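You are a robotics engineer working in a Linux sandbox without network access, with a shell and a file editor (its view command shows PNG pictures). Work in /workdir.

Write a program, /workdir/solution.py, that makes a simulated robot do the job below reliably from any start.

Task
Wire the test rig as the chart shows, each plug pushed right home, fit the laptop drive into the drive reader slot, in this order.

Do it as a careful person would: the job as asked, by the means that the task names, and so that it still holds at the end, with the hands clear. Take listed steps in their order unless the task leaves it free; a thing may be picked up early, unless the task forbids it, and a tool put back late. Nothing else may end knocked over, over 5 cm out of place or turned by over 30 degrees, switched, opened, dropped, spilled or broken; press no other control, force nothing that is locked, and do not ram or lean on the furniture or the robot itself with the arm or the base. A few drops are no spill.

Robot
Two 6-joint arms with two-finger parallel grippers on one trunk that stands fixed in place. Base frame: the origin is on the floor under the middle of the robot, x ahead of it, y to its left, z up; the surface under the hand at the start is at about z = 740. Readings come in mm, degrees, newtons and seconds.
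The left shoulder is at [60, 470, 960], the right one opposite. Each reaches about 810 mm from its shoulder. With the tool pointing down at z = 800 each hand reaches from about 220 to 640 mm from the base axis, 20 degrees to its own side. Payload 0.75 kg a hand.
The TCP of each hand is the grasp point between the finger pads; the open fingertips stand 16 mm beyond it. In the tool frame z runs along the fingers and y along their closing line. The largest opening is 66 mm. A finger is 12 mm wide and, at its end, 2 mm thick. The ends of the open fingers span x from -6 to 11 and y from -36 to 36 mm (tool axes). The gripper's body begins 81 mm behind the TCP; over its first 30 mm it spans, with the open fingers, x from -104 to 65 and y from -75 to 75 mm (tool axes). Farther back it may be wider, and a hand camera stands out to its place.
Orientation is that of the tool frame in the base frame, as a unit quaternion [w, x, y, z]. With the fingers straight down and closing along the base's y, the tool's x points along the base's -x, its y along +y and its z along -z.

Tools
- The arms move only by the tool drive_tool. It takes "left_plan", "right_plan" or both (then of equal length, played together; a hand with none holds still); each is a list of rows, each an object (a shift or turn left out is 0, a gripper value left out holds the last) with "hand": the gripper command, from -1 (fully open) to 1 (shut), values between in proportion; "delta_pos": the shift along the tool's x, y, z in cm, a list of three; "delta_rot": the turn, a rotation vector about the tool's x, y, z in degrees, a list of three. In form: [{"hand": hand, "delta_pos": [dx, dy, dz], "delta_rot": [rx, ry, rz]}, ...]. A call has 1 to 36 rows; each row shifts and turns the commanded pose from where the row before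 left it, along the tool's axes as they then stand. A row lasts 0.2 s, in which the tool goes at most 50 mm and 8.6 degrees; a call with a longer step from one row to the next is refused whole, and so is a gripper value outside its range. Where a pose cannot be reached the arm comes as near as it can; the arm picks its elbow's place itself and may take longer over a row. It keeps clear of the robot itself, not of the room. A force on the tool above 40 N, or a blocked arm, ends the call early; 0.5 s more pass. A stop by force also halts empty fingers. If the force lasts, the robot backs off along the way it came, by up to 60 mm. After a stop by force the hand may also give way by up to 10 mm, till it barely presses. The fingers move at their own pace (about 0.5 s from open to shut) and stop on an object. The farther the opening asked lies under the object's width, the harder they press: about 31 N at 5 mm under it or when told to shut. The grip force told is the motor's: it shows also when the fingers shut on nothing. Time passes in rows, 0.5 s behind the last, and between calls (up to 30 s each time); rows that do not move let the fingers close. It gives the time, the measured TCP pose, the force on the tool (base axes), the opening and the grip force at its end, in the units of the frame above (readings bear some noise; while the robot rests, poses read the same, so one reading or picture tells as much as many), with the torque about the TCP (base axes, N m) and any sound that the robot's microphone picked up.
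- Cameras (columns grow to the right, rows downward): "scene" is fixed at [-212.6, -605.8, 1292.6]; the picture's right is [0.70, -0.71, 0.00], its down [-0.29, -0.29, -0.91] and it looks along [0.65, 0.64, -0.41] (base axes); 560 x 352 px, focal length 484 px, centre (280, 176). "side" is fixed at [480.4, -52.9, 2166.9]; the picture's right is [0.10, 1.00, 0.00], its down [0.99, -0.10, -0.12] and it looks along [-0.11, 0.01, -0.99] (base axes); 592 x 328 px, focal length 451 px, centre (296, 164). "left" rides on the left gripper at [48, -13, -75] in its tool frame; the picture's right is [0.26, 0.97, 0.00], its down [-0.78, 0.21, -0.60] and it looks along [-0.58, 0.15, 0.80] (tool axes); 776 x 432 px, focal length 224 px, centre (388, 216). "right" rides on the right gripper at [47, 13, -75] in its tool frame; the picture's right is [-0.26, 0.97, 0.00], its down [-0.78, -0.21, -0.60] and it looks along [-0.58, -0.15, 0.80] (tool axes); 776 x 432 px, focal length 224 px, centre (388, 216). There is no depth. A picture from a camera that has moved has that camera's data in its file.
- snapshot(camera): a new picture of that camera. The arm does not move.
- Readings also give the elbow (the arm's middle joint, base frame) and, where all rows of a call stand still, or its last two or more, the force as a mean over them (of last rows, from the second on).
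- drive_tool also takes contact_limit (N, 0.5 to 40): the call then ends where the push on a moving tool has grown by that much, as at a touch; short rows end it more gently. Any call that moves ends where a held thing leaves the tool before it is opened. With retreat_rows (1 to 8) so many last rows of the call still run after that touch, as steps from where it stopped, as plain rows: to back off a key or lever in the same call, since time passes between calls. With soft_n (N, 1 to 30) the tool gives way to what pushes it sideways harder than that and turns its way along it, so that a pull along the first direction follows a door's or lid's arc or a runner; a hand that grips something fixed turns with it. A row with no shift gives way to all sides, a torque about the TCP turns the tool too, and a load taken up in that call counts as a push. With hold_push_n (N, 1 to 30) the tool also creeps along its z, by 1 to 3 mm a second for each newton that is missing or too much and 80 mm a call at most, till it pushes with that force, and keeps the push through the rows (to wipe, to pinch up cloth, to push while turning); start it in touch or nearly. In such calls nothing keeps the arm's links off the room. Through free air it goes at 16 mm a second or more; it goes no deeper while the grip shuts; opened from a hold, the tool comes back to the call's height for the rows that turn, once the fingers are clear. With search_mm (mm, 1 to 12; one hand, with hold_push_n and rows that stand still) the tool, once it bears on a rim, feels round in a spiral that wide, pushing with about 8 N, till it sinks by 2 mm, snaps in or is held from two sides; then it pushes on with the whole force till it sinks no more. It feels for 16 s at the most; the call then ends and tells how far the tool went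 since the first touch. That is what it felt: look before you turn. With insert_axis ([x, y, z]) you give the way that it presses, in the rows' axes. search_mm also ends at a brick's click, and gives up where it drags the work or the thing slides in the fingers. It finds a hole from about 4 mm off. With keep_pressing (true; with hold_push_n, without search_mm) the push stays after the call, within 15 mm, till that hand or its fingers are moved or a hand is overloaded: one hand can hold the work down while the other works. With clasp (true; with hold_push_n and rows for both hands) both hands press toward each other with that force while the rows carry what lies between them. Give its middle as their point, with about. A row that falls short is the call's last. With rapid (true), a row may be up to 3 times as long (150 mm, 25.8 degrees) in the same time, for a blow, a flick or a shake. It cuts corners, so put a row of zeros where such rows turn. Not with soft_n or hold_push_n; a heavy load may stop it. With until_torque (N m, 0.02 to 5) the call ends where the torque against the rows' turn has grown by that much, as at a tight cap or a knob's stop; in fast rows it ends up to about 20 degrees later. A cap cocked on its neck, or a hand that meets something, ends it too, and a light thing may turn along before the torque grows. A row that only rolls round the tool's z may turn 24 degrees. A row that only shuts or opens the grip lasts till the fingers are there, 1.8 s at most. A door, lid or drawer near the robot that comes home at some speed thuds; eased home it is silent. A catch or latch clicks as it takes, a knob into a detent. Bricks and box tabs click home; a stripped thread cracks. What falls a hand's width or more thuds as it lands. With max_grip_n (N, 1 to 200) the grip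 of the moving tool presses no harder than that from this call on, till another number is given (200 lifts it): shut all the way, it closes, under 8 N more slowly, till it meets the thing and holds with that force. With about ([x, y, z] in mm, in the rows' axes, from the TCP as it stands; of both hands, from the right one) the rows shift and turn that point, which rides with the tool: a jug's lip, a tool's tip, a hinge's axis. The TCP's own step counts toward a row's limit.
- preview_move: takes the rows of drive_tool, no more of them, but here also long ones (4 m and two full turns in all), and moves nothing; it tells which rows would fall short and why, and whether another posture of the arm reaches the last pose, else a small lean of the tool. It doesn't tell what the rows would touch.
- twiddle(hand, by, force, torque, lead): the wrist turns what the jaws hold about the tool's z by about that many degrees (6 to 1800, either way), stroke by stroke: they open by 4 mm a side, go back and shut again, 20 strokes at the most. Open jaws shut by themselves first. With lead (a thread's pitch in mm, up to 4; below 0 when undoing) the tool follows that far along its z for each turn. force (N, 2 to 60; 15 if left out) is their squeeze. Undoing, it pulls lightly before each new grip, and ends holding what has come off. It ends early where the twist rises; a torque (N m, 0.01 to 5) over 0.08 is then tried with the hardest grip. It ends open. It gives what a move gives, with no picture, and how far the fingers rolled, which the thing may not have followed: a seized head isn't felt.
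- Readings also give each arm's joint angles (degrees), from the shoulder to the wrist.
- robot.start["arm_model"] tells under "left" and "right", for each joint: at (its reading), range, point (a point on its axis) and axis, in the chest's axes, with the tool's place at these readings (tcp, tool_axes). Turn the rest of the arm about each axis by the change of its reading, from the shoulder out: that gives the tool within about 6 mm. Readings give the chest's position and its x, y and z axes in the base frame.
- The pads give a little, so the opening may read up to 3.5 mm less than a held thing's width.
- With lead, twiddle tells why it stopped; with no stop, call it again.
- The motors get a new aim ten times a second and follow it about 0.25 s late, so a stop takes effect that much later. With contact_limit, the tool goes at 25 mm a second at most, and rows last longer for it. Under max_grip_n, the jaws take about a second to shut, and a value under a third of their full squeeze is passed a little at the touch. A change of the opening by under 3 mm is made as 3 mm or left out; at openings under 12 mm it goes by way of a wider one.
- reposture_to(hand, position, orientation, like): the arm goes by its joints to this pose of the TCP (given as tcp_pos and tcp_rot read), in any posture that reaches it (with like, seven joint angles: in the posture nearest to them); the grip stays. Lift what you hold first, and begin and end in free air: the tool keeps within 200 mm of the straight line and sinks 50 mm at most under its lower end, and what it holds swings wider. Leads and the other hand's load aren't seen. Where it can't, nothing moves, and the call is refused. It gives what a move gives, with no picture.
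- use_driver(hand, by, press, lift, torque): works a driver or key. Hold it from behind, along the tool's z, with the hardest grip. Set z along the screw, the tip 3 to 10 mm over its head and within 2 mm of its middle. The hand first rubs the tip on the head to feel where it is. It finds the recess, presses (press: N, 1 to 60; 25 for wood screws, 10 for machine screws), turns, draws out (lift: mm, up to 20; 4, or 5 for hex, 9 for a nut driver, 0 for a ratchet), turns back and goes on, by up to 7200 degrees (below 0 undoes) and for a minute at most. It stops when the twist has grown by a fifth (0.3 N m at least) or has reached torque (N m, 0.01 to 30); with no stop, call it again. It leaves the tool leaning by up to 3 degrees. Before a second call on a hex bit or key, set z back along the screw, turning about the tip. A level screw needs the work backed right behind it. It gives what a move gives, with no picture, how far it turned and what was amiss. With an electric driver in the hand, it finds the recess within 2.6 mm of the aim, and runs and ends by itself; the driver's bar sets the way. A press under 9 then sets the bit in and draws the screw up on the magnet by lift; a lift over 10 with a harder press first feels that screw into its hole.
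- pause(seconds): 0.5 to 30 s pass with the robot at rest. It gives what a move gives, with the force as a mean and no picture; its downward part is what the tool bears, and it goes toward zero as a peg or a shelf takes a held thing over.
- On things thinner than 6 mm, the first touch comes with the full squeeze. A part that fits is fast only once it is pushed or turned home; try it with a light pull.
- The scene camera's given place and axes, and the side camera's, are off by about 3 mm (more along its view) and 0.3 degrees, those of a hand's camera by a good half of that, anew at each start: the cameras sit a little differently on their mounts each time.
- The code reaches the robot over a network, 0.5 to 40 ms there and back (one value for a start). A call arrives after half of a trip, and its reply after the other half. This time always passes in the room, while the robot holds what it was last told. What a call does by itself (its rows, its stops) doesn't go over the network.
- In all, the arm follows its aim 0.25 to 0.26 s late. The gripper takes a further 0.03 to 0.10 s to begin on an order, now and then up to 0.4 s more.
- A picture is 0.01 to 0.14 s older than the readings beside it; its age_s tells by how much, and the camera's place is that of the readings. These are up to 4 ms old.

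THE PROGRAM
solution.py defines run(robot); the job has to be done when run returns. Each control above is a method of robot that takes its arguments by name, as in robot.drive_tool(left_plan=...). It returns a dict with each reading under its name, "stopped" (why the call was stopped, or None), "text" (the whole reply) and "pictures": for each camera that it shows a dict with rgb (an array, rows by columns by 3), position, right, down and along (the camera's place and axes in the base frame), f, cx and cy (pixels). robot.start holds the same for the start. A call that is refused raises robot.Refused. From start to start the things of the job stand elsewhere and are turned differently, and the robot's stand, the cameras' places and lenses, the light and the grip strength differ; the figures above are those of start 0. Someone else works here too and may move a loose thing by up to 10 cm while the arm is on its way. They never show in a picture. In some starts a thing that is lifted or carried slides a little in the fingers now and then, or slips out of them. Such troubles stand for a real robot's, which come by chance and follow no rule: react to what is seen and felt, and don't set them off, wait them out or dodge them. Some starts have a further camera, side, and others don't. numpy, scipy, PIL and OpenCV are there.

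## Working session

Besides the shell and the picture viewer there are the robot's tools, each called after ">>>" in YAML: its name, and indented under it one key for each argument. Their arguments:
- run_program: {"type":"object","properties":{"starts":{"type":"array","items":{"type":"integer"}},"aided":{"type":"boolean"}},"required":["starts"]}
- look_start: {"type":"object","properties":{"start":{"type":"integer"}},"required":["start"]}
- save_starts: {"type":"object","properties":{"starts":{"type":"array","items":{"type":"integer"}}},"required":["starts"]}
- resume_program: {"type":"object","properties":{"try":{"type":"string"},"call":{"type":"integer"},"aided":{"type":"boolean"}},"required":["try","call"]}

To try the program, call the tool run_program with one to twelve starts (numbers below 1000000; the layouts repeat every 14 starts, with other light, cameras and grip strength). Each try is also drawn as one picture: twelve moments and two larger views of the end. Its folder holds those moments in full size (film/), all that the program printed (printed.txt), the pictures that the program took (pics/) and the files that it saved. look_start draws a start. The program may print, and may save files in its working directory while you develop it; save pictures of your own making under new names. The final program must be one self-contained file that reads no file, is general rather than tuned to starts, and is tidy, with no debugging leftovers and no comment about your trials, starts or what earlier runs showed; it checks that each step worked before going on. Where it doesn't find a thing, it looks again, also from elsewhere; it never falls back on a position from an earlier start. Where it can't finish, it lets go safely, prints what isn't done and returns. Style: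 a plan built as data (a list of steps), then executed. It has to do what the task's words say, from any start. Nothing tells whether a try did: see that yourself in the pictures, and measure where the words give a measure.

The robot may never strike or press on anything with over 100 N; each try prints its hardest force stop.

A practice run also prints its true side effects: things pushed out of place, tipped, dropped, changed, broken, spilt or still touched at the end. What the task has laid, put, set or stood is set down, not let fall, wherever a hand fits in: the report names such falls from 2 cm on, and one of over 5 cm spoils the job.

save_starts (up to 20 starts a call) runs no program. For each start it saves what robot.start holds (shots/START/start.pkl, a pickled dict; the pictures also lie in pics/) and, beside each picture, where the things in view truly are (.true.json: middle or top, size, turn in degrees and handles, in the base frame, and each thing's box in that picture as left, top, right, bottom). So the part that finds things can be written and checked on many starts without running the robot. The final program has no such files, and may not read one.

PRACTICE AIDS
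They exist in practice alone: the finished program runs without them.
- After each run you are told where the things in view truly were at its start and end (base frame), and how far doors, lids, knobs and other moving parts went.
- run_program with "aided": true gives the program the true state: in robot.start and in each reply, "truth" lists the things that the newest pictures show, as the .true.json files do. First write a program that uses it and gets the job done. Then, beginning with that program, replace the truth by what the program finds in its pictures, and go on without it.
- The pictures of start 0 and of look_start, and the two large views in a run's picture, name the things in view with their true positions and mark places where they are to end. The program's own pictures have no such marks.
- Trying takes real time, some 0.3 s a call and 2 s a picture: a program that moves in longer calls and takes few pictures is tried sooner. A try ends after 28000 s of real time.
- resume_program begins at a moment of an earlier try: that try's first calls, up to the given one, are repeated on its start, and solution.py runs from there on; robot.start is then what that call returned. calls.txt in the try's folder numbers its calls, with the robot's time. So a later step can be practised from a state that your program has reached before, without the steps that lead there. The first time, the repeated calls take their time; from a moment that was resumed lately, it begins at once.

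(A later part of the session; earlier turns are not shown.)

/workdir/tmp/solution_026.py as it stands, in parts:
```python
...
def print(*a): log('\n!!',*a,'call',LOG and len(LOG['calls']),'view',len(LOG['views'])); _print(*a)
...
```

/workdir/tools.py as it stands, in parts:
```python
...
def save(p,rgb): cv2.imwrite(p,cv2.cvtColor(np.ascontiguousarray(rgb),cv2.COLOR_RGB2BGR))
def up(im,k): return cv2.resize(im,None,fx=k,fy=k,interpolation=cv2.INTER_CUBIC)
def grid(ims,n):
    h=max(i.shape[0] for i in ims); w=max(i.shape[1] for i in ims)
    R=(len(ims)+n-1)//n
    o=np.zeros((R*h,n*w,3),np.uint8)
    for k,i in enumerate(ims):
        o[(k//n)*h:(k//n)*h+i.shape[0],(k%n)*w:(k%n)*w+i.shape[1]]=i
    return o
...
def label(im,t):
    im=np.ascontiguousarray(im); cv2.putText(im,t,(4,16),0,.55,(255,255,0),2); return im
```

>>> run_program:
  starts: [67,68,69,70,71,72,73,74,75,76,77,78]

```text
start 67: the program ran to its end; ended at 545 s after 329 calls; force stops 0; side effects: none; picture: runs/027_start67/film.png
truly, at the start (base frame, mm): black video lead middle [317.0, 227.0, 744.0]; black plug middle [359.0, 303.0, 745.0], turned -61.0 degrees; black plug middle [405.0, 224.0, 746.0], turned -61.0 degrees; red power lead middle [358.0, 151.0, 743.0]; red plug middle [443.0, 174.0, 746.0], turned -107.0 degrees; red plug middle [417.0, 85.0, 746.0], turned -107.0 degrees; blue usb lead middle [389.0, -50.0, 743.0]; blue plug middle [477.0, -43.0, 745.0], turned -117.0 degrees; blue plug middle [435.0, -125.0, 745.0], turned -117.0 degrees; green network lead middle [387.0, -283.0, 743.0]; green plug middle [454.0, -224.0, 746.0], turned -79.0 degrees; green plug middle [471.0, -314.0, 746.0], turned -79.0 degrees; laptop drive middle [406.0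, -394.0, 795.0], turned -118.0 degrees; drive reader slot top [541.0, -195.0, 811.0], turned -90.0 degrees; drive holder middle [406.0, -394.0, 753.0], turned -118.0 degrees
truly, at the end (base frame, mm): black video lead middle [416.0, 156.0, 771.0]; black plug middle [482.0, 245.0, 778.0], turned -90.0 degrees; black plug middle [482.0, 69.0, 778.0], turned -91.0 degrees; red power lead middle [409.0, 81.0, 769.0]; red plug middle [484.0, 134.0, 778.0], turned -90.0 degrees; red plug middle [484.0, 27.0, 778.0], turned -91.0 degrees; blue usb lead middle [412.0, -125.0, 767.0]; blue plug middle [484.0, -57.0, 778.0], turned -90.0 degrees; blue plug middle [484.0, -195.0, 778.0], turned -90.0 degrees; green network lead middle [421.0, -195.0, 770.0]; green plug middle [486.0, -99.0, 778.0], turned -89.0 degrees; green plug middle [487.0, -291.0, 778.0], turned -90.0 degrees; laptop drive middle [542.0, -196.0, 861.0], turned -91.0 degrees; drive reader slot top [541.0, -195.0, 811.0], turned -90.0 degrees; drive holder middle [406.0, -394.0, 753.0], turned -118.0 degrees; battery shell middle [346.0, -545.0, 747.0], turned -2.0 degrees

start 68: the program ran to its end; ended at 598 s after 358 calls; force stops 2, the hardest at 40 N; side effects: none; picture: runs/027_start68/film.png
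truly, at the start (base frame, mm): black video lead middle [344.0, 281.0, 743.0]; black plug middle [406.0, 343.0, 745.0], turned -76.0 degrees; black plug middle [428.0, 254.0, 745.0], turned -76.0 degrees; red power lead middle [308.0, 85.0, 742.0]; red plug middle [355.0, 155.0, 746.0], turned -68.0 degrees; red plug middle [400.0, 71.0, 746.0], turned -69.0 degrees; blue usb lead middle [343.0, 0.0, 744.0]; blue plug middle [425.0, 13.0, 745.0], turned -116.0 degrees; blue plug middle [396.0, -75.0, 745.0], turned -115.0 degrees; green network lead middle [349.0, -221.0, 743.0]; green plug middle [434.0, -191.0, 746.0], turned -101.0 degrees; green plug middle [415.0, -281.0, 746.0], turned -101.0 degrees; laptop drive middle [414.0, -374.0, 795.0], turned -138.0 degrees; drive reader slot top [542.0, -195.0, 811.0], turned -90.0 degrees; drive holder middle [414.0, -374.0, 753.0], turned -138.0 degrees; wiring chart middle [696.0, 38.0, 873.0], turned -94.0 degrees
truly, at the end (base frame, mm): black video lead middle [416.0, 156.0, 771.0]; black plug middle [482.0, 245.0, 778.0], turned -90.0 degrees; black plug middle [482.0, 70.0, 778.0], turned -91.0 degrees; red power lead middle [412.0, 75.0, 764.0]; red plug middle [483.0, 134.0, 779.0], turned -90.0 degrees; red plug middle [484.0, 27.0, 778.0], turned -89.0 degrees; blue usb lead middle [411.0, -121.0, 771.0]; blue plug middle [484.0, -57.0, 778.0], turned -90.0 degrees; blue plug middle [483.0, -195.0, 778.0], turned -91.0 degrees; green network lead middle [422.0, -194.0, 768.0]; green plug middle [487.0, -99.0, 778.0], turned -90.0 degrees; green plug middle [487.0, -291.0, 778.0], turned -90.0 degrees; laptop drive middle [542.0, -196.0, 861.0], turned -91.0 degrees; drive reader slot top [542.0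, -195.0, 811.0], turned -90.0 degrees; drive holder middle [414.0, -374.0, 753.0], turned -138.0 degrees; battery shell middle [346.0, -545.0, 747.0], turned -2.0 degrees

start 69: the program ran to its end; ended at 571 s after 352 calls; force stops 0; side effects: none; picture: runs/027_start69/film.png
truly, at the start (base frame, mm): black video lead middle [387.0, 317.0, 743.0]; black plug middle [475.0, 322.0, 745.0], turned -118.0 degrees; black plug middle [432.0, 241.0, 745.0], turned -118.0 degrees; red power lead middle [376.0, 83.0, 743.0]; red plug middle [432.0, 151.0, 746.0], turned -71.0 degrees; red plug middle [462.0, 64.0, 746.0], turned -71.0 degrees; blue usb lead middle [355.0, -5.0, 744.0]; blue plug middle [442.0, 6.0, 746.0], turned -114.0 degrees; blue plug middle [404.0, -80.0, 745.0], turned -116.0 degrees; green network lead middle [389.0, -181.0, 743.0]; green plug middle [477.0, -172.0, 746.0], turned -116.0 degrees; green plug middle [440.0, -256.0, 746.0], turned -115.0 degrees; laptop drive middle [438.0, -402.0, 795.0], turned -145.0 degrees; drive reader slot top [541.0, -195.0, 811.0], turned -90.0 degrees; drive holder middle [438.0, -402.0, 753.0], turned -145.0 degrees; battery shell middle [346.0, -545.0, 747.0], turned -2.0 degrees
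truly, at the end (base frame, mm): black video lead middle [416.0, 156.0, 771.0]; black plug middle [483.0, 245.0, 778.0], turned -90.0 degrees; black plug middle [483.0, 69.0, 778.0], turned -90.0 degrees; red power lead middle [409.0, 81.0, 769.0]; red plug middle [484.0, 134.0, 779.0], turned -90.0 degrees; red plug middle [484.0, 27.0, 778.0], turned -91.0 degrees; blue usb lead middle [411.0, -125.0, 771.0]; blue plug middle [484.0, -57.0, 778.0], turned -90.0 degrees; blue plug middle [483.0, -195.0, 778.0], turned -90.0 degrees; green network lead middle [421.0, -195.0, 768.0]; green plug middle [486.0, -99.0, 778.0], turned -90.0 degrees; green plug middle [487.0, -291.0, 778.0], turned -90.0 degrees; laptop drive middle [541.0, -195.0, 861.0], turned -91.0 degrees; drive reader slot top [541.0, -195.0, 811.0], turned -90.0 degrees; drive holder middle [438.0, -401.0, 753.0], turned -145.0 degrees; battery shell middle [346.0, -545.0, 747.0], turned -2.0 degrees

start 70: the program ran to its end; ended at 535 s after 331 calls; force stops 0; side effects: none; picture: runs/027_start70/film.png
truly, at the start (base frame, mm): black video lead middle [388.0, 305.0, 743.0]; black plug middle [475.0, 318.0, 745.0], turned -113.0 degrees; black plug middle [439.0, 233.0, 745.0], turned -113.0 degrees; red power lead middle [358.0, 151.0, 743.0]; red plug middle [446.0, 156.0, 746.0], turned -118.0 degrees; red plug middle [403.0, 75.0, 746.0], turned -118.0 degrees; blue usb lead middle [376.0, -166.0, 743.0]; blue plug middle [457.0, -129.0, 745.0], turned -94.0 degrees; blue plug middle [446.0, -215.0, 745.0], turned -94.0 degrees; green network lead middle [381.0, -209.0, 744.0]; green plug middle [466.0, -178.0, 746.0], turned -100.0 degrees; green plug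 middle [447.0, -268.0, 746.0], turned -100.0 degrees; laptop drive middle [448.0, -382.0, 795.0], turned -103.0 degrees; drive reader slot top [542.0, -195.0, 811.0], turned -90.0 degrees; wiring chart middle [696.0, 27.0, 873.0], turned -94.0 degrees; drive holder middle [448.0, -382.0, 753.0], turned -103.0 degrees
truly, at the end (base frame, mm): black video lead middle [416.0, 156.0, 772.0]; black plug middle [482.0, 245.0, 779.0], turned -90.0 degrees; black plug middle [482.0, 69.0, 778.0], turned -90.0 degrees; red power lead middle [409.0, 80.0, 770.0]; red plug middle [484.0, 134.0, 778.0], turned -90.0 degrees; red plug middle [484.0, 27.0, 778.0], turned -90.0 degrees; blue usb lead middle [412.0, -126.0, 765.0]; blue plug middle [484.0, -57.0, 778.0], turned -90.0 degrees; blue plug middle [483.0, -195.0, 777.0], turned -90.0 degrees; green network lead middle [421.0, -195.0, 768.0]; green plug middle [486.0, -99.0, 778.0], turned -89.0 degrees; green plug middle [487.0, -291.0, 778.0], turned -90.0 degrees; laptop drive middle [542.0, -196.0, 861.0], turned -91.0 degrees; drive reader slot top [542.0, -195.0, 811.0], turned -90.0 degrees; drive holder middle [448.0, -382.0, 753.0], turned -103.0 degrees; battery shell middle [346.0, -545.0, 747.0], turned -2.0 degrees

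start 71: the program ran to its end; ended at 597 s after 352 calls; force stops 1, the hardest at 40 N; side effects: none; picture: runs/027_start71/film.png
truly, at the start (base frame, mm): black video lead middle [376.0, 249.0, 743.0]; black plug middle [464.0, 254.0, 745.0], turned -118.0 degrees; black plug middle [420.0, 173.0, 745.0], turned -118.0 degrees; red power lead middle [325.0, 9.0, 743.0]; red plug middle [387.0, 71.0, 746.0], turned -76.0 degrees; red plug middle [409.0, -18.0, 746.0], turned -76.0 degrees; blue usb lead middle [378.0, -242.0, 743.0]; blue plug middle [427.0, -170.0, 745.0], turned -66.0 degrees; blue plug middle [465.0, -254.0, 745.0], turned -66.0 degrees; green network lead middle [317.0, -312.0, 743.0]; green plug middle [396.0, -269.0, 747.0], turned -92.0 degrees; green plug middle [393.0, -361.0, 746.0], turned -92.0 degrees; laptop drive middle [401.0, -512.0, 795.0], turned -142.0 degrees; drive reader slot top [542.0, -295.0, 811.0], turned -90.0 degrees; drive holder middle [401.0, -512.0, 753.0], turned -142.0 degrees; battery shell middle [346.0, -645.0, 747.0], turned -2.0 degrees
truly, at the end (base frame, mm): black video lead middle [416.0, 56.0, 771.0]; black plug middle [482.0, 145.0, 778.0], turned -90.0 degrees; black plug middle [482.0, -31.0, 778.0], turned -90.0 degrees; red power lead middle [409.0, -19.0, 767.0]; red plug middle [484.0, 34.0, 778.0], turned -90.0 degrees; red plug middle [484.0, -73.0, 777.0], turned -90.0 degrees; blue usb lead middle [412.0, -226.0, 765.0]; blue plug middle [483.0, -157.0, 778.0], turned -90.0 degrees; blue plug middle [484.0, -295.0, 778.0], turned -90.0 degrees; green network lead middle [420.0, -295.0, 770.0]; green plug middle [486.0, -199.0, 778.0], turned -89.0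 degrees; green plug middle [487.0, -391.0, 778.0], turned -90.0 degrees; laptop drive middle [542.0, -295.0, 861.0], turned -90.0 degrees; drive reader slot top [542.0, -295.0, 811.0], turned -90.0 degrees; drive holder middle [401.0, -512.0, 753.0], turned -142.0 degrees; caddy middle [417.0, 525.0, 755.0], turned -90.0 degrees

start 72: the program ran to its end; ended at 555 s after 345 calls; force stops 1, the hardest at 40 N; side effects: none; picture: runs/027_start72/film.png
truly, at the start (base frame, mm): black video lead middle [379.0, 286.0, 743.0]; black plug middle [448.0, 340.0, 745.0], turned -84.0 degrees; black plug middle [458.0, 248.0, 745.0], turned -84.0 degrees; red power lead middle [381.0, 35.0, 743.0]; red plug middle [427.0, 110.0, 746.0], turned -63.0 degrees; red plug middle [469.0, 28.0, 746.0], turned -63.0 degrees; blue usb lead middle [341.0, -48.0, 743.0]; blue plug middle [402.0, 15.0, 745.0], turned -76.0 degrees; blue plug middle [425.0, -74.0, 745.0], turned -76.0 degrees; green network lead middle [379.0, -253.0, 743.0]; green plug middle [445.0, -193.0, 746.0], turned -78.0 degrees; green plug middle [464.0, -283.0, 746.0], turned -78.0 degrees; laptop drive middle [454.0, -381.0, 795.0], turned -90.0 degrees; drive reader slot top [541.0, -195.0, 811.0], turned -90.0 degrees; drive holder middle [454.0, -381.0, 753.0], turned -90.0 degrees; battery shell middle [346.0, -545.0, 747.0], turned -2.0 degrees
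truly, at the end (base frame, mm): black video lead middle [415.0, 156.0, 770.0]; black plug middle [482.0, 70.0, 777.0], turned -91.0 degrees; red power lead middle [410.0, 81.0, 768.0]; red plug middle [484.0, 134.0, 778.0], turned -91.0 degrees; red plug middle [484.0, 27.0, 778.0], turned -90.0 degrees; blue usb lead middle [411.0, -127.0, 769.0]; blue plug middle [484.0, -57.0, 778.0], turned -90.0 degrees; blue plug middle [483.0, -195.0, 778.0], turned -90.0 degrees; green network lead middle [421.0, -195.0, 767.0]; green plug middle [486.0, -100.0, 778.0], turned -89.0 degrees; green plug middle [486.0, -291.0, 778.0], turned -90.0 degrees; laptop drive middle [541.0, -196.0, 861.0], turned -90.0 degrees; drive reader slot top [541.0, -195.0, 811.0], turned -90.0 degrees; drive holder middle [454.0, -381.0, 753.0], turned -90.0 degrees; battery shell middle [346.0, -545.0, 747.0], turned -2.0 degrees; caddy middle [417.0, 625.0, 755.0], turned -90.0 degrees

start 73: the program ran to its end; ended at 800 s after 514 calls; force stops 3, the hardest at 40 N; side effects: none; picture: runs/027_start73/film.png
truly, at the start (base frame, mm): black video lead middle [378.0, 200.0, 743.0]; black plug middle [430.0, 243.0, 745.0], turned -64.0 degrees; black plug middle [471.0, 160.0, 745.0], turned -63.0 degrees; red power lead middle [295.0, 96.0, 741.0]; red plug middle [357.0, 158.0, 746.0], turned -76.0 degrees; red plug middle [379.0, 70.0, 746.0], turned -76.0 degrees; blue usb lead middle [331.0, -32.0, 743.0]; blue plug middle [409.0, 7.0, 745.0], turned -95.0 degrees; blue plug middle [402.0, -84.0, 745.0], turned -95.0 degrees; green network lead middle [319.0, -212.0, 743.0]; green plug middle [405.0, -189.0, 746.0], turned -106.0 degrees; green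 plug middle [380.0, -278.0, 746.0], turned -106.0 degrees; laptop drive middle [455.0, -374.0, 795.0], turned -140.0 degrees; drive reader slot top [542.0, -195.0, 811.0], turned -90.0 degrees; drive holder middle [455.0, -374.0, 753.0], turned -140.0 degrees; wiring chart middle [718.0, -8.0, 873.0], turned -86.0 degrees
truly, at the end (base frame, mm): black video lead middle [403.0, 124.0, 777.0]; black plug middle [440.0, 162.0, 750.0], turned -91.0 degrees; black plug middle [482.0, 69.0, 778.0], turned -89.0 degrees; red power lead middle [409.0, 80.0, 771.0]; red plug middle [483.0, 134.0, 779.0], turned -89.0 degrees; red plug middle [484.0, 27.0, 778.0], turned -90.0 degrees; blue usb lead middle [414.0, -127.0, 765.0]; blue plug middle [484.0, -57.0, 778.0], turned -90.0 degrees; blue plug middle [484.0, -195.0, 778.0], turned -90.0 degrees; green network lead middle [423.0, -195.0, 767.0]; green plug middle [486.0, -100.0, 778.0], turned -87.0 degrees; green plug middle [486.0, -290.0, 778.0], turned -92.0 degrees; laptop drive middle [455.0, -374.0, 795.0], turned -140.0 degrees; drive reader slot top [542.0, -195.0, 811.0], turned -90.0 degrees; drive holder middle [455.0, -374.0, 753.0], turned -140.0 degrees; battery shell middle [346.0, -545.0, 747.0], turned -2.0 degrees
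Trouble with plug 8 of 8: a black plug lies out of reach
Trouble with plug 8 of 8: a black plug lies out of reach
Trouble with plug 8 of 8: a black plug lies out of reach
Trouble with plug 8 of 8: a black plug lies out of reach
Trouble with the check of the wiring: a black plug lies out of reach
Trouble with the check of the wiring: a black plug lies out of reach
Trouble with the check of the wiring: a black plug was not found
Trouble with the check of the wiring: a black plug was not found
Trouble with the check of the wiring: a black plug was not found
Not done: the check of the wiring
Not done: the black lead in the monitor's VIDEO socket
Not done: the drive in the reader's slot

start 74: the program ran to its end; ended at 581 s after 347 calls; force stops 1, the hardest at 40 N; side effects: none; picture: runs/027_start74/film.png
truly, at the start (base frame, mm): black video lead middle [329.0, 289.0, 743.0]; black plug middle [411.0, 319.0, 745.0], turned -101.0 degrees; black plug middle [393.0, 229.0, 745.0], turned -101.0 degrees; red power lead middle [351.0, 98.0, 743.0]; red plug middle [428.0, 142.0, 746.0], turned -92.0 degrees; red plug middle [425.0, 50.0, 746.0], turned -92.0 degrees; blue usb lead middle [366.0, -73.0, 743.0]; blue plug middle [439.0, -22.0, 745.0], turned -87.0 degrees; blue plug middle [444.0, -114.0, 745.0], turned -87.0 degrees; green network lead middle [345.0, -213.0, 743.0]; green plug middle [435.0, -212.0, 746.0], turned -120.0 degrees; green plug middle [388.0, -291.0, 746.0], turned -120.0 degrees; laptop drive middle [435.0, -405.0, 795.0], turned -126.0 degrees; drive reader slot top [542.0, -195.0, 811.0], turned -90.0 degrees; drive holder middle [435.0, -405.0, 753.0], turned -126.0 degrees; battery shell middle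 [346.0, -545.0, 747.0], turned -2.0 degrees
truly, at the end (base frame, mm): black video lead middle [416.0, 156.0, 771.0]; black plug middle [482.0, 245.0, 778.0], turned -90.0 degrees; black plug middle [482.0, 69.0, 778.0], turned -90.0 degrees; red power lead middle [409.0, 80.0, 769.0]; red plug middle [484.0, 134.0, 778.0], turned -89.0 degrees; red plug middle [484.0, 27.0, 778.0], turned -90.0 degrees; blue usb lead middle [415.0, -129.0, 769.0]; blue plug middle [484.0, -57.0, 778.0], turned -90.0 degrees; blue plug middle [484.0, -195.0, 778.0], turned -90.0 degrees; green network lead middle [420.0, -191.0, 769.0]; green plug middle [487.0, -99.0, 778.0], turned -90.0 degrees; green plug middle [487.0, -291.0, 778.0], turned -90.0 degrees; laptop drive middle [541.0, -195.0, 861.0], turned -90.0 degrees; drive reader slot top [542.0, -195.0, 811.0], turned -90.0 degrees; drive holder middle [435.0, -405.0, 753.0], turned -126.0 degrees; battery shell middle [346.0, -545.0, 747.0], turned -2.0 degrees

start 75: the program ran to its end; ended at 599 s after 372 calls; force stops 0; side effects: none; picture: runs/027_start75/film.png
truly, at the start (base frame, mm): black video lead middle [386.0, 192.0, 743.0]; black plug middle [453.0, 249.0, 745.0], turned -81.0 degrees; black plug middle [468.0, 158.0, 745.0], turned -81.0 degrees; red power lead middle [304.0, 137.0, 742.0]; red plug middle [390.0, 157.0, 746.0], turned -108.0 degrees; red plug middle [362.0, 70.0, 746.0], turned -108.0 degrees; blue usb lead middle [339.0, -50.0, 743.0]; blue plug middle [411.0, 1.0, 745.0], turned -86.0 degrees; blue plug middle [417.0, -90.0, 745.0], turned -86.0 degrees; green network lead middle [332.0, -230.0, 743.0]; green plug middle [380.0, -155.0,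 746.0], turned -63.0 degrees; green plug middle [421.0, -237.0, 746.0], turned -63.0 degrees; laptop drive middle [421.0, -398.0, 795.0], turned -125.0 degrees; drive reader slot top [542.0, -195.0, 811.0], turned -90.0 degrees; drive holder middle [421.0, -398.0, 753.0], turned -125.0 degrees
truly, at the end (base frame, mm): black video lead middle [416.0, 156.0, 768.0]; black plug middle [482.0, 245.0, 778.0], turned -90.0 degrees; black plug middle [482.0, 69.0, 778.0], turned -90.0 degrees; red power lead middle [409.0, 81.0, 770.0]; red plug middle [484.0, 134.0, 778.0], turned -90.0 degrees; red plug middle [484.0, 28.0, 778.0], turned -91.0 degrees; blue usb lead middle [411.0, -127.0, 769.0]; blue plug middle [483.0, -57.0, 778.0], turned -89.0 degrees; blue plug middle [484.0, -195.0, 778.0], turned -90.0 degrees; green network lead middle [422.0, -197.0, 767.0]; green plug middle [487.0, -99.0, 778.0], turned -90.0 degrees; green plug middle [487.0, -291.0, 778.0], turned -90.0 degrees; laptop drive middle [541.0, -196.0, 861.0], turned -91.0 degrees; drive reader slot top [542.0, -195.0, 811.0], turned -90.0 degrees; drive holder middle [421.0, -399.0, 753.0], turned -125.0 degrees; battery shell middle [346.0, -545.0, 747.0], turned -2.0 degrees

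start 76: the program ran to its end; ended at 605 s after 366 calls; force stops 3, the hardest at 40 N; side effects: none; picture: runs/027_start76/film.png
truly, at the start (base frame, mm): black video lead middle [354.0, 210.0, 743.0]; black plug middle [409.0, 280.0, 745.0], turned -70.0 degrees; black plug middle [441.0, 193.0, 745.0], turned -70.0 degrees; red power lead middle [401.0, 30.0, 743.0]; red plug middle [478.0, 73.0, 746.0], turned -92.0 degrees; red plug middle [474.0, -19.0, 746.0], turned -92.0 degrees; blue usb lead middle [353.0, 2.0, 744.0]; blue plug middle [439.0, 20.0, 745.0], turned -109.0 degrees; blue plug middle [408.0, -66.0, 745.0], turned -110.0 degrees; green network lead middle [340.0, -220.0, 743.0]; green plug middle [398.0, -152.0, 746.0], turned -72.0 degrees; green plug middle [427.0, -239.0, 746.0], turned -72.0 degrees; laptop drive middle [428.0, -371.0, 795.0], turned -111.0 degrees; drive reader slot top [542.0, -195.0, 811.0], turned -90.0 degrees; drive holder middle [428.0, -371.0, 753.0], turned -111.0 degrees; wiring chart middle [704.0, 15.0, 873.0], turned -92.0 degrees
truly, at the end (base frame, mm): black video lead middle [416.0, 156.0, 770.0]; black plug middle [482.0, 245.0, 778.0], turned -90.0 degrees; black plug middle [482.0, 69.0, 778.0], turned -91.0 degrees; red power lead middle [409.0, 80.0, 766.0]; red plug middle [484.0, 134.0, 778.0], turned -90.0 degrees; red plug middle [484.0, 27.0, 777.0], turned -90.0 degrees; blue usb lead middle [412.0, -126.0, 770.0]; blue plug middle [484.0, -57.0, 778.0], turned -90.0 degrees; blue plug middle [484.0, -195.0, 778.0], turned -90.0 degrees; green network lead middle [422.0, -197.0, 766.0]; green plug middle [487.0, -99.0, 778.0], turned -90.0 degrees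; green plug middle [487.0, -291.0, 778.0], turned -90.0 degrees; laptop drive middle [542.0, -196.0, 861.0], turned -92.0 degrees; drive reader slot top [542.0, -195.0, 811.0], turned -90.0 degrees; drive holder middle [428.0, -371.0, 753.0], turned -111.0 degrees; battery shell middle [346.0, -545.0, 747.0], turned -2.0 degrees

start 77: the program ran to its end; ended at 545 s after 329 calls; force stops 1, the hardest at 40 N; side effects: none; picture: runs/027_start77/film.png
truly, at the start (base frame, mm): black video lead middle [354.0, 203.0, 743.0]; black plug middle [393.0, 282.0, 745.0], turned -58.0 degrees; black plug middle [442.0, 204.0, 745.0], turned -58.0 degrees; red power lead middle [302.0, 106.0, 742.0]; red plug middle [386.0, 129.0, 746.0], turned -106.0 degrees; red plug middle [361.0, 42.0, 746.0], turned -106.0 degrees; blue usb lead middle [376.0, -71.0, 743.0]; blue plug middle [440.0, -12.0, 745.0], turned -79.0 degrees; blue plug middle [458.0, -102.0, 745.0], turned -79.0 degrees; green network lead middle [387.0, -260.0, 743.0]; green plug middle [475.0, -243.0, 746.0], turned -110.0 degrees; green plug middle [444.0, -330.0, 746.0], turned -110.0 degrees; laptop drive middle [430.0, -404.0, 795.0], turned -162.0 degrees; drive reader slot top [541.0, -195.0, 811.0], turned -90.0 degrees; drive holder middle [430.0, -404.0, 753.0], turned -162.0 degrees; battery shell middle [346.0, -545.0, 747.0], turned -2.0 degrees
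truly, at the end (base frame, mm): black video lead middle [416.0, 155.0, 771.0]; black plug middle [483.0, 245.0, 778.0], turned -90.0 degrees; black plug middle [482.0, 69.0, 778.0], turned -90.0 degrees; red power lead middle [409.0, 81.0, 770.0]; red plug middle [484.0, 134.0, 778.0], turned -90.0 degrees; red plug middle [484.0, 27.0, 778.0], turned -90.0 degrees; blue usb lead middle [412.0, -127.0, 767.0]; blue plug middle [484.0, -57.0, 778.0], turned -90.0 degrees; blue plug middle [484.0, -195.0, 778.0], turned -90.0 degrees; green network lead middle [420.0, -195.0, 771.0]; green plug middle [487.0, -99.0, 778.0], turned -90.0 degrees; green plug middle [487.0, -291.0, 778.0], turned -90.0 degrees; laptop drive middle [541.0, -196.0, 861.0], turned -91.0 degrees; drive reader slot top [541.0, -195.0, 811.0], turned -90.0 degrees; drive holder middle [430.0, -404.0, 753.0], turned -162.0 degrees; battery shell middle [346.0, -545.0, 747.0], turned -2.0 degrees

start 78: the program ran to its end; ended at 547 s after 339 calls; force stops 0; side effects: none; picture: runs/027_start78/film.png
truly, at the start (base frame, mm): black video lead middle [352.0, 322.0, 743.0]; black plug middle [436.0, 348.0, 745.0], turned -104.0 degrees; black plug middle [413.0, 259.0, 745.0], turned -104.0 degrees; red power lead middle [351.0, 55.0, 743.0]; red plug middle [419.0, 112.0, 746.0], turned -81.0 degrees; red plug middle [433.0, 21.0, 746.0], turned -81.0 degrees; blue usb lead middle [334.0, -108.0, 744.0]; blue plug middle [419.0, -47.0, 745.0], turned -76.0 degrees; blue plug middle [399.0, -163.0, 749.0], turned -94.0 degrees; green network lead middle [360.0, -187.0, 743.0]; green plug middle [457.0, -187.0, 746.0], turned -117.0 degrees; green plug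 middle [391.0, -272.0, 746.0], turned -127.0 degrees; laptop drive middle [400.0, -390.0, 795.0], turned -144.0 degrees; drive reader slot top [541.0, -195.0, 811.0], turned -90.0 degrees; drive holder middle [400.0, -390.0, 753.0], turned -144.0 degrees; battery shell middle [346.0, -545.0, 747.0], turned -2.0 degrees
truly, at the end (base frame, mm): black video lead middle [416.0, 156.0, 772.0]; black plug middle [483.0, 245.0, 778.0], turned -90.0 degrees; black plug middle [483.0, 69.0, 778.0], turned -90.0 degrees; red power lead middle [409.0, 81.0, 769.0]; red plug middle [484.0, 134.0, 778.0], turned -90.0 degrees; red plug middle [484.0, 27.0, 778.0], turned -90.0 degrees; blue usb lead middle [415.0, -128.0, 770.0]; blue plug middle [483.0, -57.0, 778.0], turned -90.0 degrees; blue plug middle [484.0, -195.0, 778.0], turned -90.0 degrees; green network lead middle [419.0, -191.0, 770.0]; green plug middle [486.0, -99.0, 778.0], turned -89.0 degrees; green plug middle [486.0, -291.0, 778.0], turned -90.0 degrees; laptop drive middle [542.0, -196.0, 861.0], turned -90.0 degrees; drive reader slot top [541.0, -195.0, 811.0], turned -90.0 degrees; drive holder middle [401.0, -390.0, 753.0], turned -144.0 degrees; battery shell middle [346.0, -545.0, 747.0], turned -2.0 degrees
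```

View /workdir/runs/027_start73/film.png

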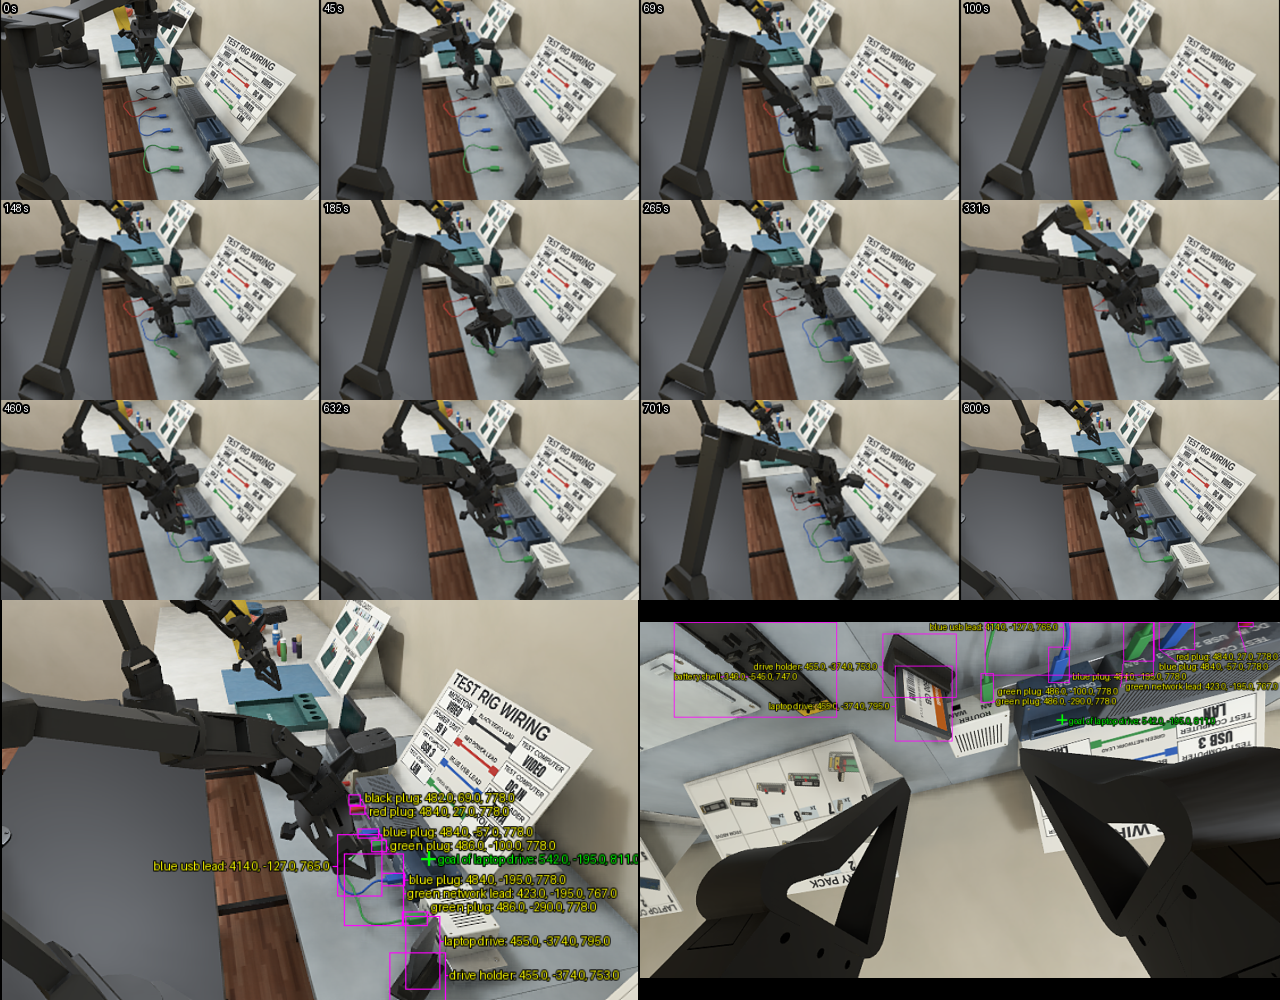

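View /workdir/runs/027_start72/film.png

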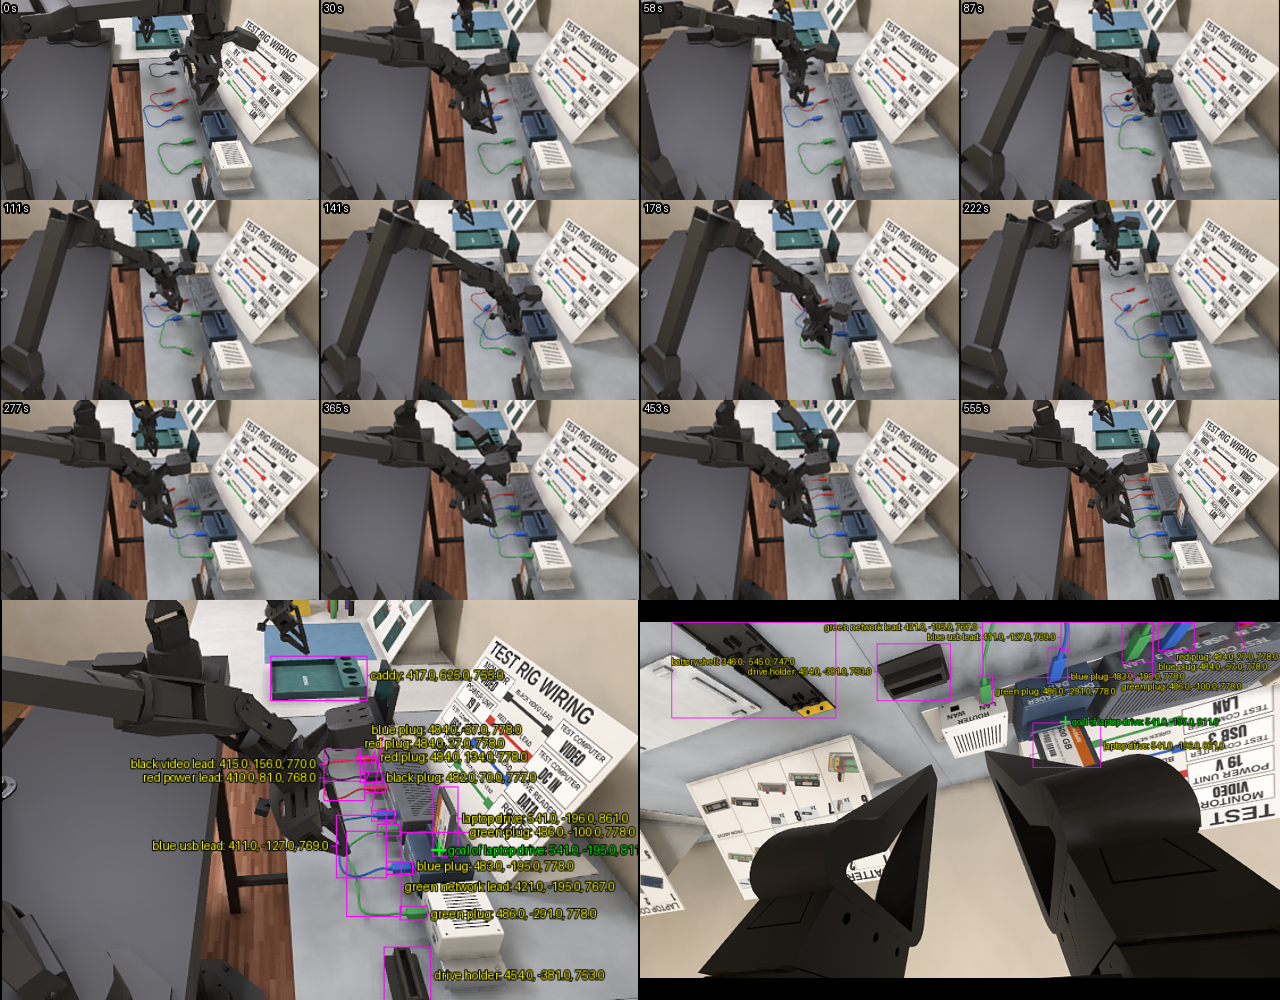

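```bash
cd /workdir; ls runs/027_start73 runs/027_start73/pics | head -150 | tr '\n' ' '; cat vv.py
```

```text
runs/027_start73: calls.txt film film.png pics printed.txt solution.py  runs/027_start73/pics: 000_left.json 000_left.png 000_right.json 000_right.png 000_scene.json 000_scene.png 000_side.json 000_side.png 004_right.json 004_right.png 006_right.json 006_right.png 009_right.json 009_right.png 010_left.json 010_left.png 014_left.json 014_left.png 016_left.json 016_left.png 019_left.json 019_left.png 021_left.json 021_left.png 024_left.json 024_left.png 028_right.json 028_right.png 030_right.json 030_right.png 033_right.json 033_right.png 035_right.json 035_right.png 038_right.json 038_right.png 040_right.json 040_right.png 045_right.json 045_right.png 056_right.json 056_right.png 059_right.json 059_right.png 078_right.json 078_right.png 082_right.json 082_right.png 097_right.json 097_right.png 099_right.json 099_right.png 104_right.json 104_right.png 113_right.json 113_right.png 117_right.json 117_right.png 133_right.json 133_right.png 135_right.json 135_right.png 140_right.json 140_right.png 150_right.json 150_right.png 153_right.json 153_right.png 171_right.json 171_right.png 173_right.json 173_right.png 178_right.json 178_right.png 187_right.json 187_right.png 190_right.json 190_right.png 210_left.json 210_left.png 212_left.json 212_left.png 217_left.json 217_left.png 225_left.json 225_left.png 227_left.json 227_left.png 231_left.json 231_left.png 246_left.json 246_left.png 248_left.json 248_left.png 252_left.json 252_left.png 259_left.json 259_left.png 262_left.json 262_left.png 278_left.json 278_left.png 281_left.json 281_left.png 297_left.json 297_left.png 300_left.json 300_left.png 304_left.json 304_left.png 314_left.json 314_left.png 317_left.json 317_left.png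 333_left.json 333_left.png 337_left.json 337_left.png 341_left.json 341_left.png 345_left.json 345_left.png 350_left.json 350_left.png 352_left.json 352_left.png 354_left.json 354_left.png 356_left.json 356_left.png 358_left.json 358_left.png 360_left.json 360_left.png 363_right.json 363_right.png 365_right.json 365_right.png 368_right.json 368_right.png 370_right.json # usage: vv.py cols zoom run:id,id run:id ...
import sys
from tools import *
import glob
n=int(sys.argv[1]); k=float(sys.argv[2]); ims=[]
for a in sys.argv[3:]:
    r,ids=a.split(':'); r=glob.glob(f'/workdir/runs/{r}')[0].split('/')[-1]; V=runlog(r)['views']
    if ids=='': print([(i,v['tag']) for i,v in enumerate(V)]); continue
    for i in map(int,ids.split(',')):
        im=rgb_of(V[i])
        im=up(im[40:270,258:518][::-1,::-1],k) if k>1 else cv2.resize(im[::-1,::-1][100:,100:700],None,fx=k,fy=k,interpolation=cv2.INTER_AREA)
        ims.append(label((255*(im/255.)**.75).astype('u1'),f"{r[4:]} {i} {V[i]['tag']}"))
if ims: save('tmp/f.png',grid(ims,n))
```

```bash
cd /workdir && cat > vp.py <<'EOF'
# usage: vp.py cols zoom run:call,call ...   (pictures that the final program took)
import sys,glob
from tools import *
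n=int(sys.argv[1]); k=float(sys.argv[2]); ims=[]
for a in sys.argv[3:]:
    r,ids=a.split(':')
    fs=sorted(glob.glob(f'/workdir/runs/{r}/pics/*.png'))
    if ids=='': print(' '.join(f.split('/')[-1][:5] for f in fs)); continue
    for i in map(int,ids.split(',')):
        f=[f for f in fs if int(f.split('/')[-1].split('_')[0])==i][0]
        im=cv2.imread(f)[...,::-1]
        im=up(im[40:270,258:518][::-1,::-1],k) if k>1 else cv2.resize(im[::-1,::-1][100:,100:700],None,fx=k,fy=k,interpolation=cv2.INTER_AREA)
        ims.append(label((255*(im/255.)**.75).astype('u1'),f"{r[4:]} {f.split('/')[-1]}"))
if ims: save('tmp/f.png',grid(ims,n))
EOF
python vp.py 1 1 027_start72: ; python vp.py 2 1 027_start73:210,246,297,300,304,333,337,350
```

```text
000_l 000_r 000_s 000_s 004_r 006_r 009_r 010_l 014_l 016_l 019_l 021_l 024_l 028_r 030_r 033_r 035_r 038_r 040_r 045_r 053_r 055_r 059_r 079_r 082_r 086_r 095_r 098_r 110_r 114_r 130_r 132_r 137_r 144_r 147_r 169_r 171_r 175_r 184_r 186_r 190_r 207_l 209_l 213_l 222_l 225_l 241_l 244_l 248_l 255_l 259_l 273_l 275_l 279_l 286_l 289_l 305_l 307_l 311_l 319_l 322_l 337_l 339_l 341_l 343_l 346_r 348_r 351_r 353_r 355_l 358_r 361_r 364_r 373_l 375_l 388_l
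```

View /workdir/tmp/f.png

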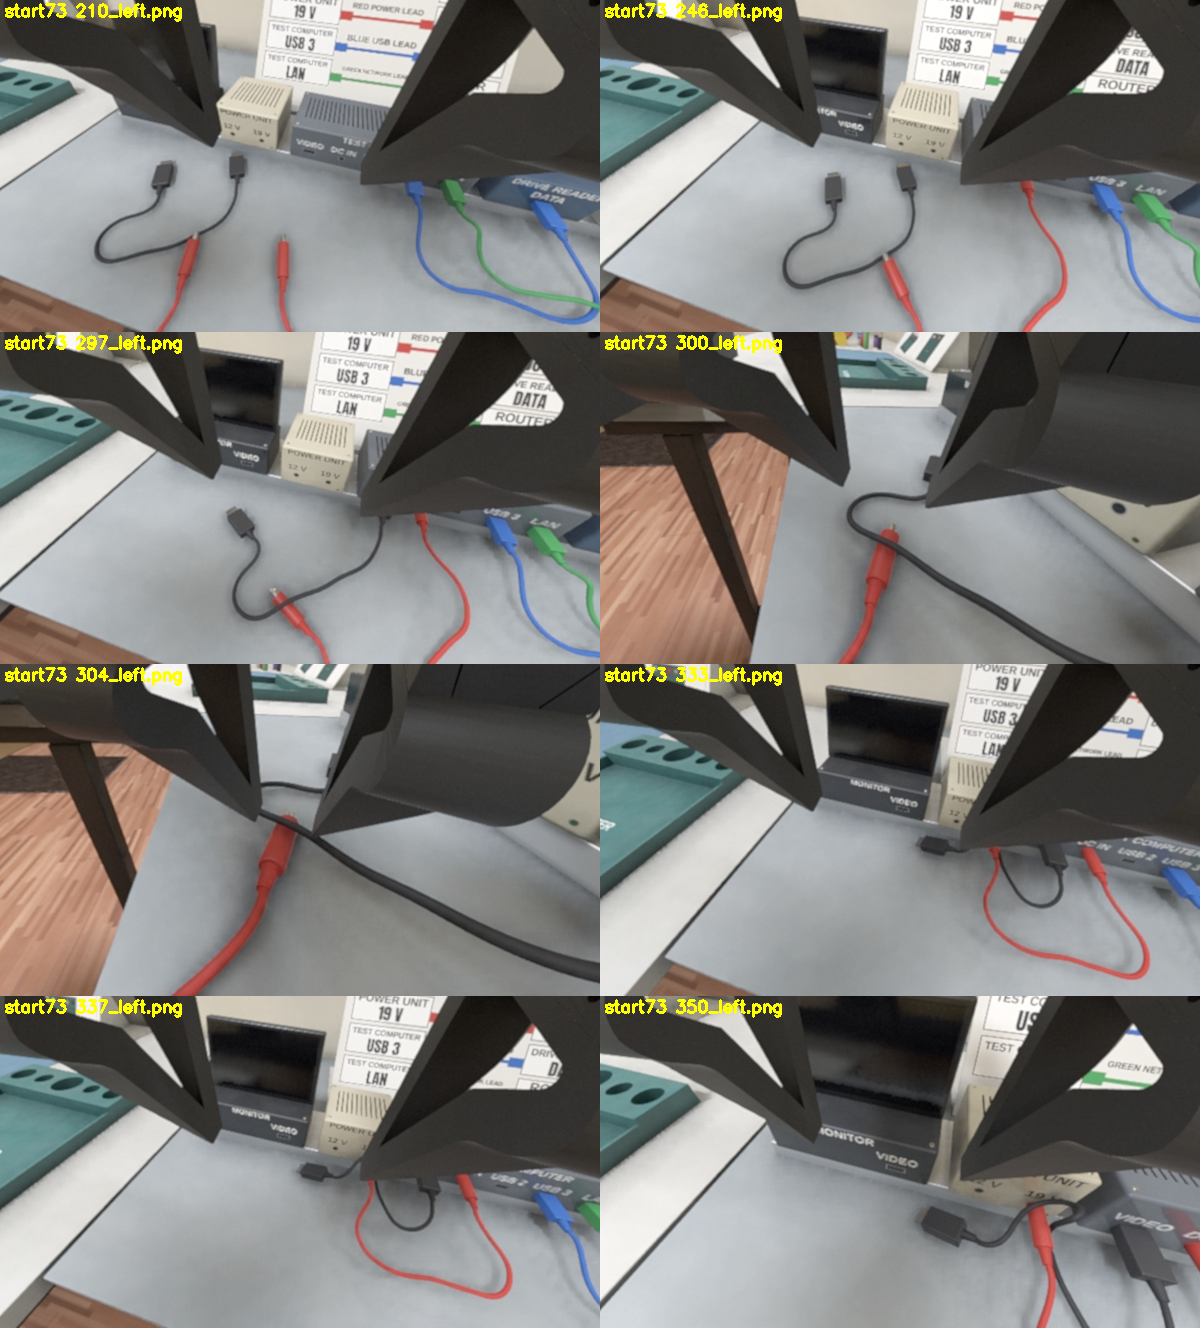

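```bash
cd /workdir && python vp.py 1 1 027_start73: ; sed -n '300,335p' runs/027_start73/calls.txt | cut -c1-160;  python vp.py 2 1 027_start73:314,317,354,356 027_start72:337,339
```

```text
000_l 000_r 000_s 000_s 004_r 006_r 009_r 010_l 014_l 016_l 019_l 021_l 024_l 028_r 030_r 033_r 035_r 038_r 040_r 045_r 056_r 059_r 078_r 082_r 097_r 099_r 104_r 113_r 117_r 133_r 135_r 140_r 150_r 153_r 171_r 173_r 178_r 187_r 190_r 210_l 212_l 217_l 225_l 227_l 231_l 246_l 248_l 252_l 259_l 262_l 278_l 281_l 297_l 300_l 304_l 314_l 317_l 333_l 337_l 341_l 345_l 350_l 352_l 354_l 356_l 358_l 360_l 363_r 365_r 368_r 370_r 373_l 377_l 379_l 381_l 383_l 385_l 387_l 390_l 393_r 395_r 397_r 399_r 402_l 406_l 409_l 411_l 413_l 415_l 417_l 419_l 421_l 424_r 426_r 428_r 430_r 434_l 438_l 445_l 447_l 450_l 465_l 467_l 469_l 471_l 473_l 475_l 478_l 480_l 484_l 486_l 488_l 490_l 492_l 494_l 497_r 499_r 502_r 504_r 507_l 509_l 511_l 513_l 515_l 517_l 519_l 521_l 526_l 528_l 530_l 532_l 534_l 536_l 539_r 541_r 543_r 545_r 548_l 550_l 552_l 555_l 557_l 559_l 561_l 563_l
300 477.0 s drive_tool
301 478.9 s drive_tool
302 480.8 s drive_tool
303 480.8 s snapshot
304 482.3 s drive_tool
305 484.2 s drive_tool
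306 487.1 s drive_tool
307 487.1 s snapshot
308 489.1 s drive_tool
309 489.1 s snapshot
310 491.4 s drive_tool
311 491.4 s snapshot
312 494.4 s drive_tool
313 494.4 s snapshot
314 496.6 s drive_tool
315 496.6 s snapshot
316 498.5 s drive_tool
317 498.6 s snapshot
318 502.9 s drive_tool
319 506.9 s drive_tool
320 506.9 s snapshot
321 508.9 s drive_tool
322 508.9 s snapshot
323 511.2 s drive_tool
324 511.2 s snapshot
325 513.6 s drive_tool
326 513.6 s snapshot
327 516.4 s drive_tool
328 518.9 s drive_tool
329 518.9 s snapshot
330 520.4 s drive_tool
331 522.3 s drive_tool
332 525.2 s drive_tool
333 525.2 s snapshot
334 527.3 s drive_tool
335 527.3 s snapshot
```

View /workdir/tmp/f.png

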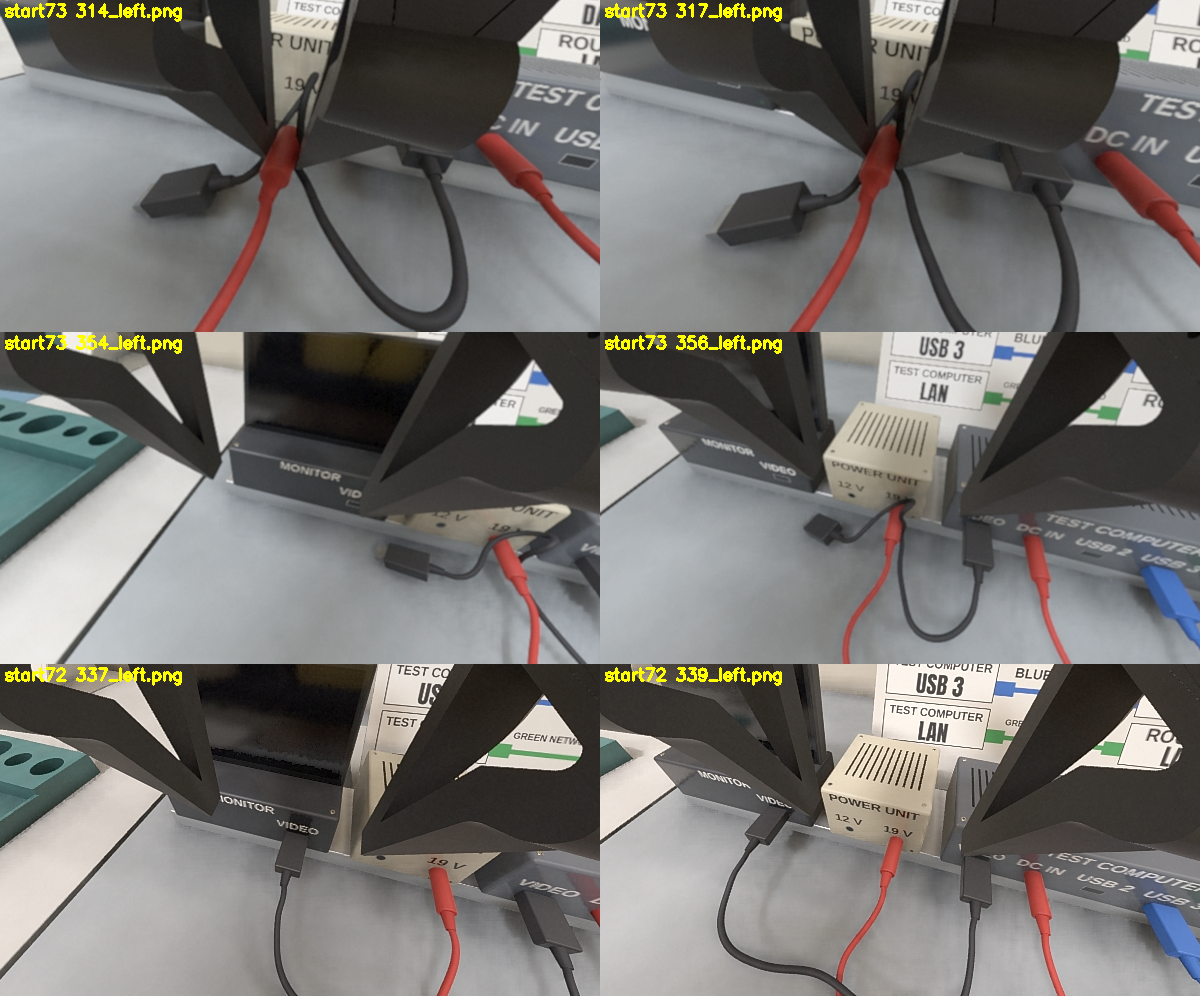

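```bash
cd /workdir && python vp.py 2 1 027_start73:402,434,438,445,447,450,465,478
```

```text
(no output)
```

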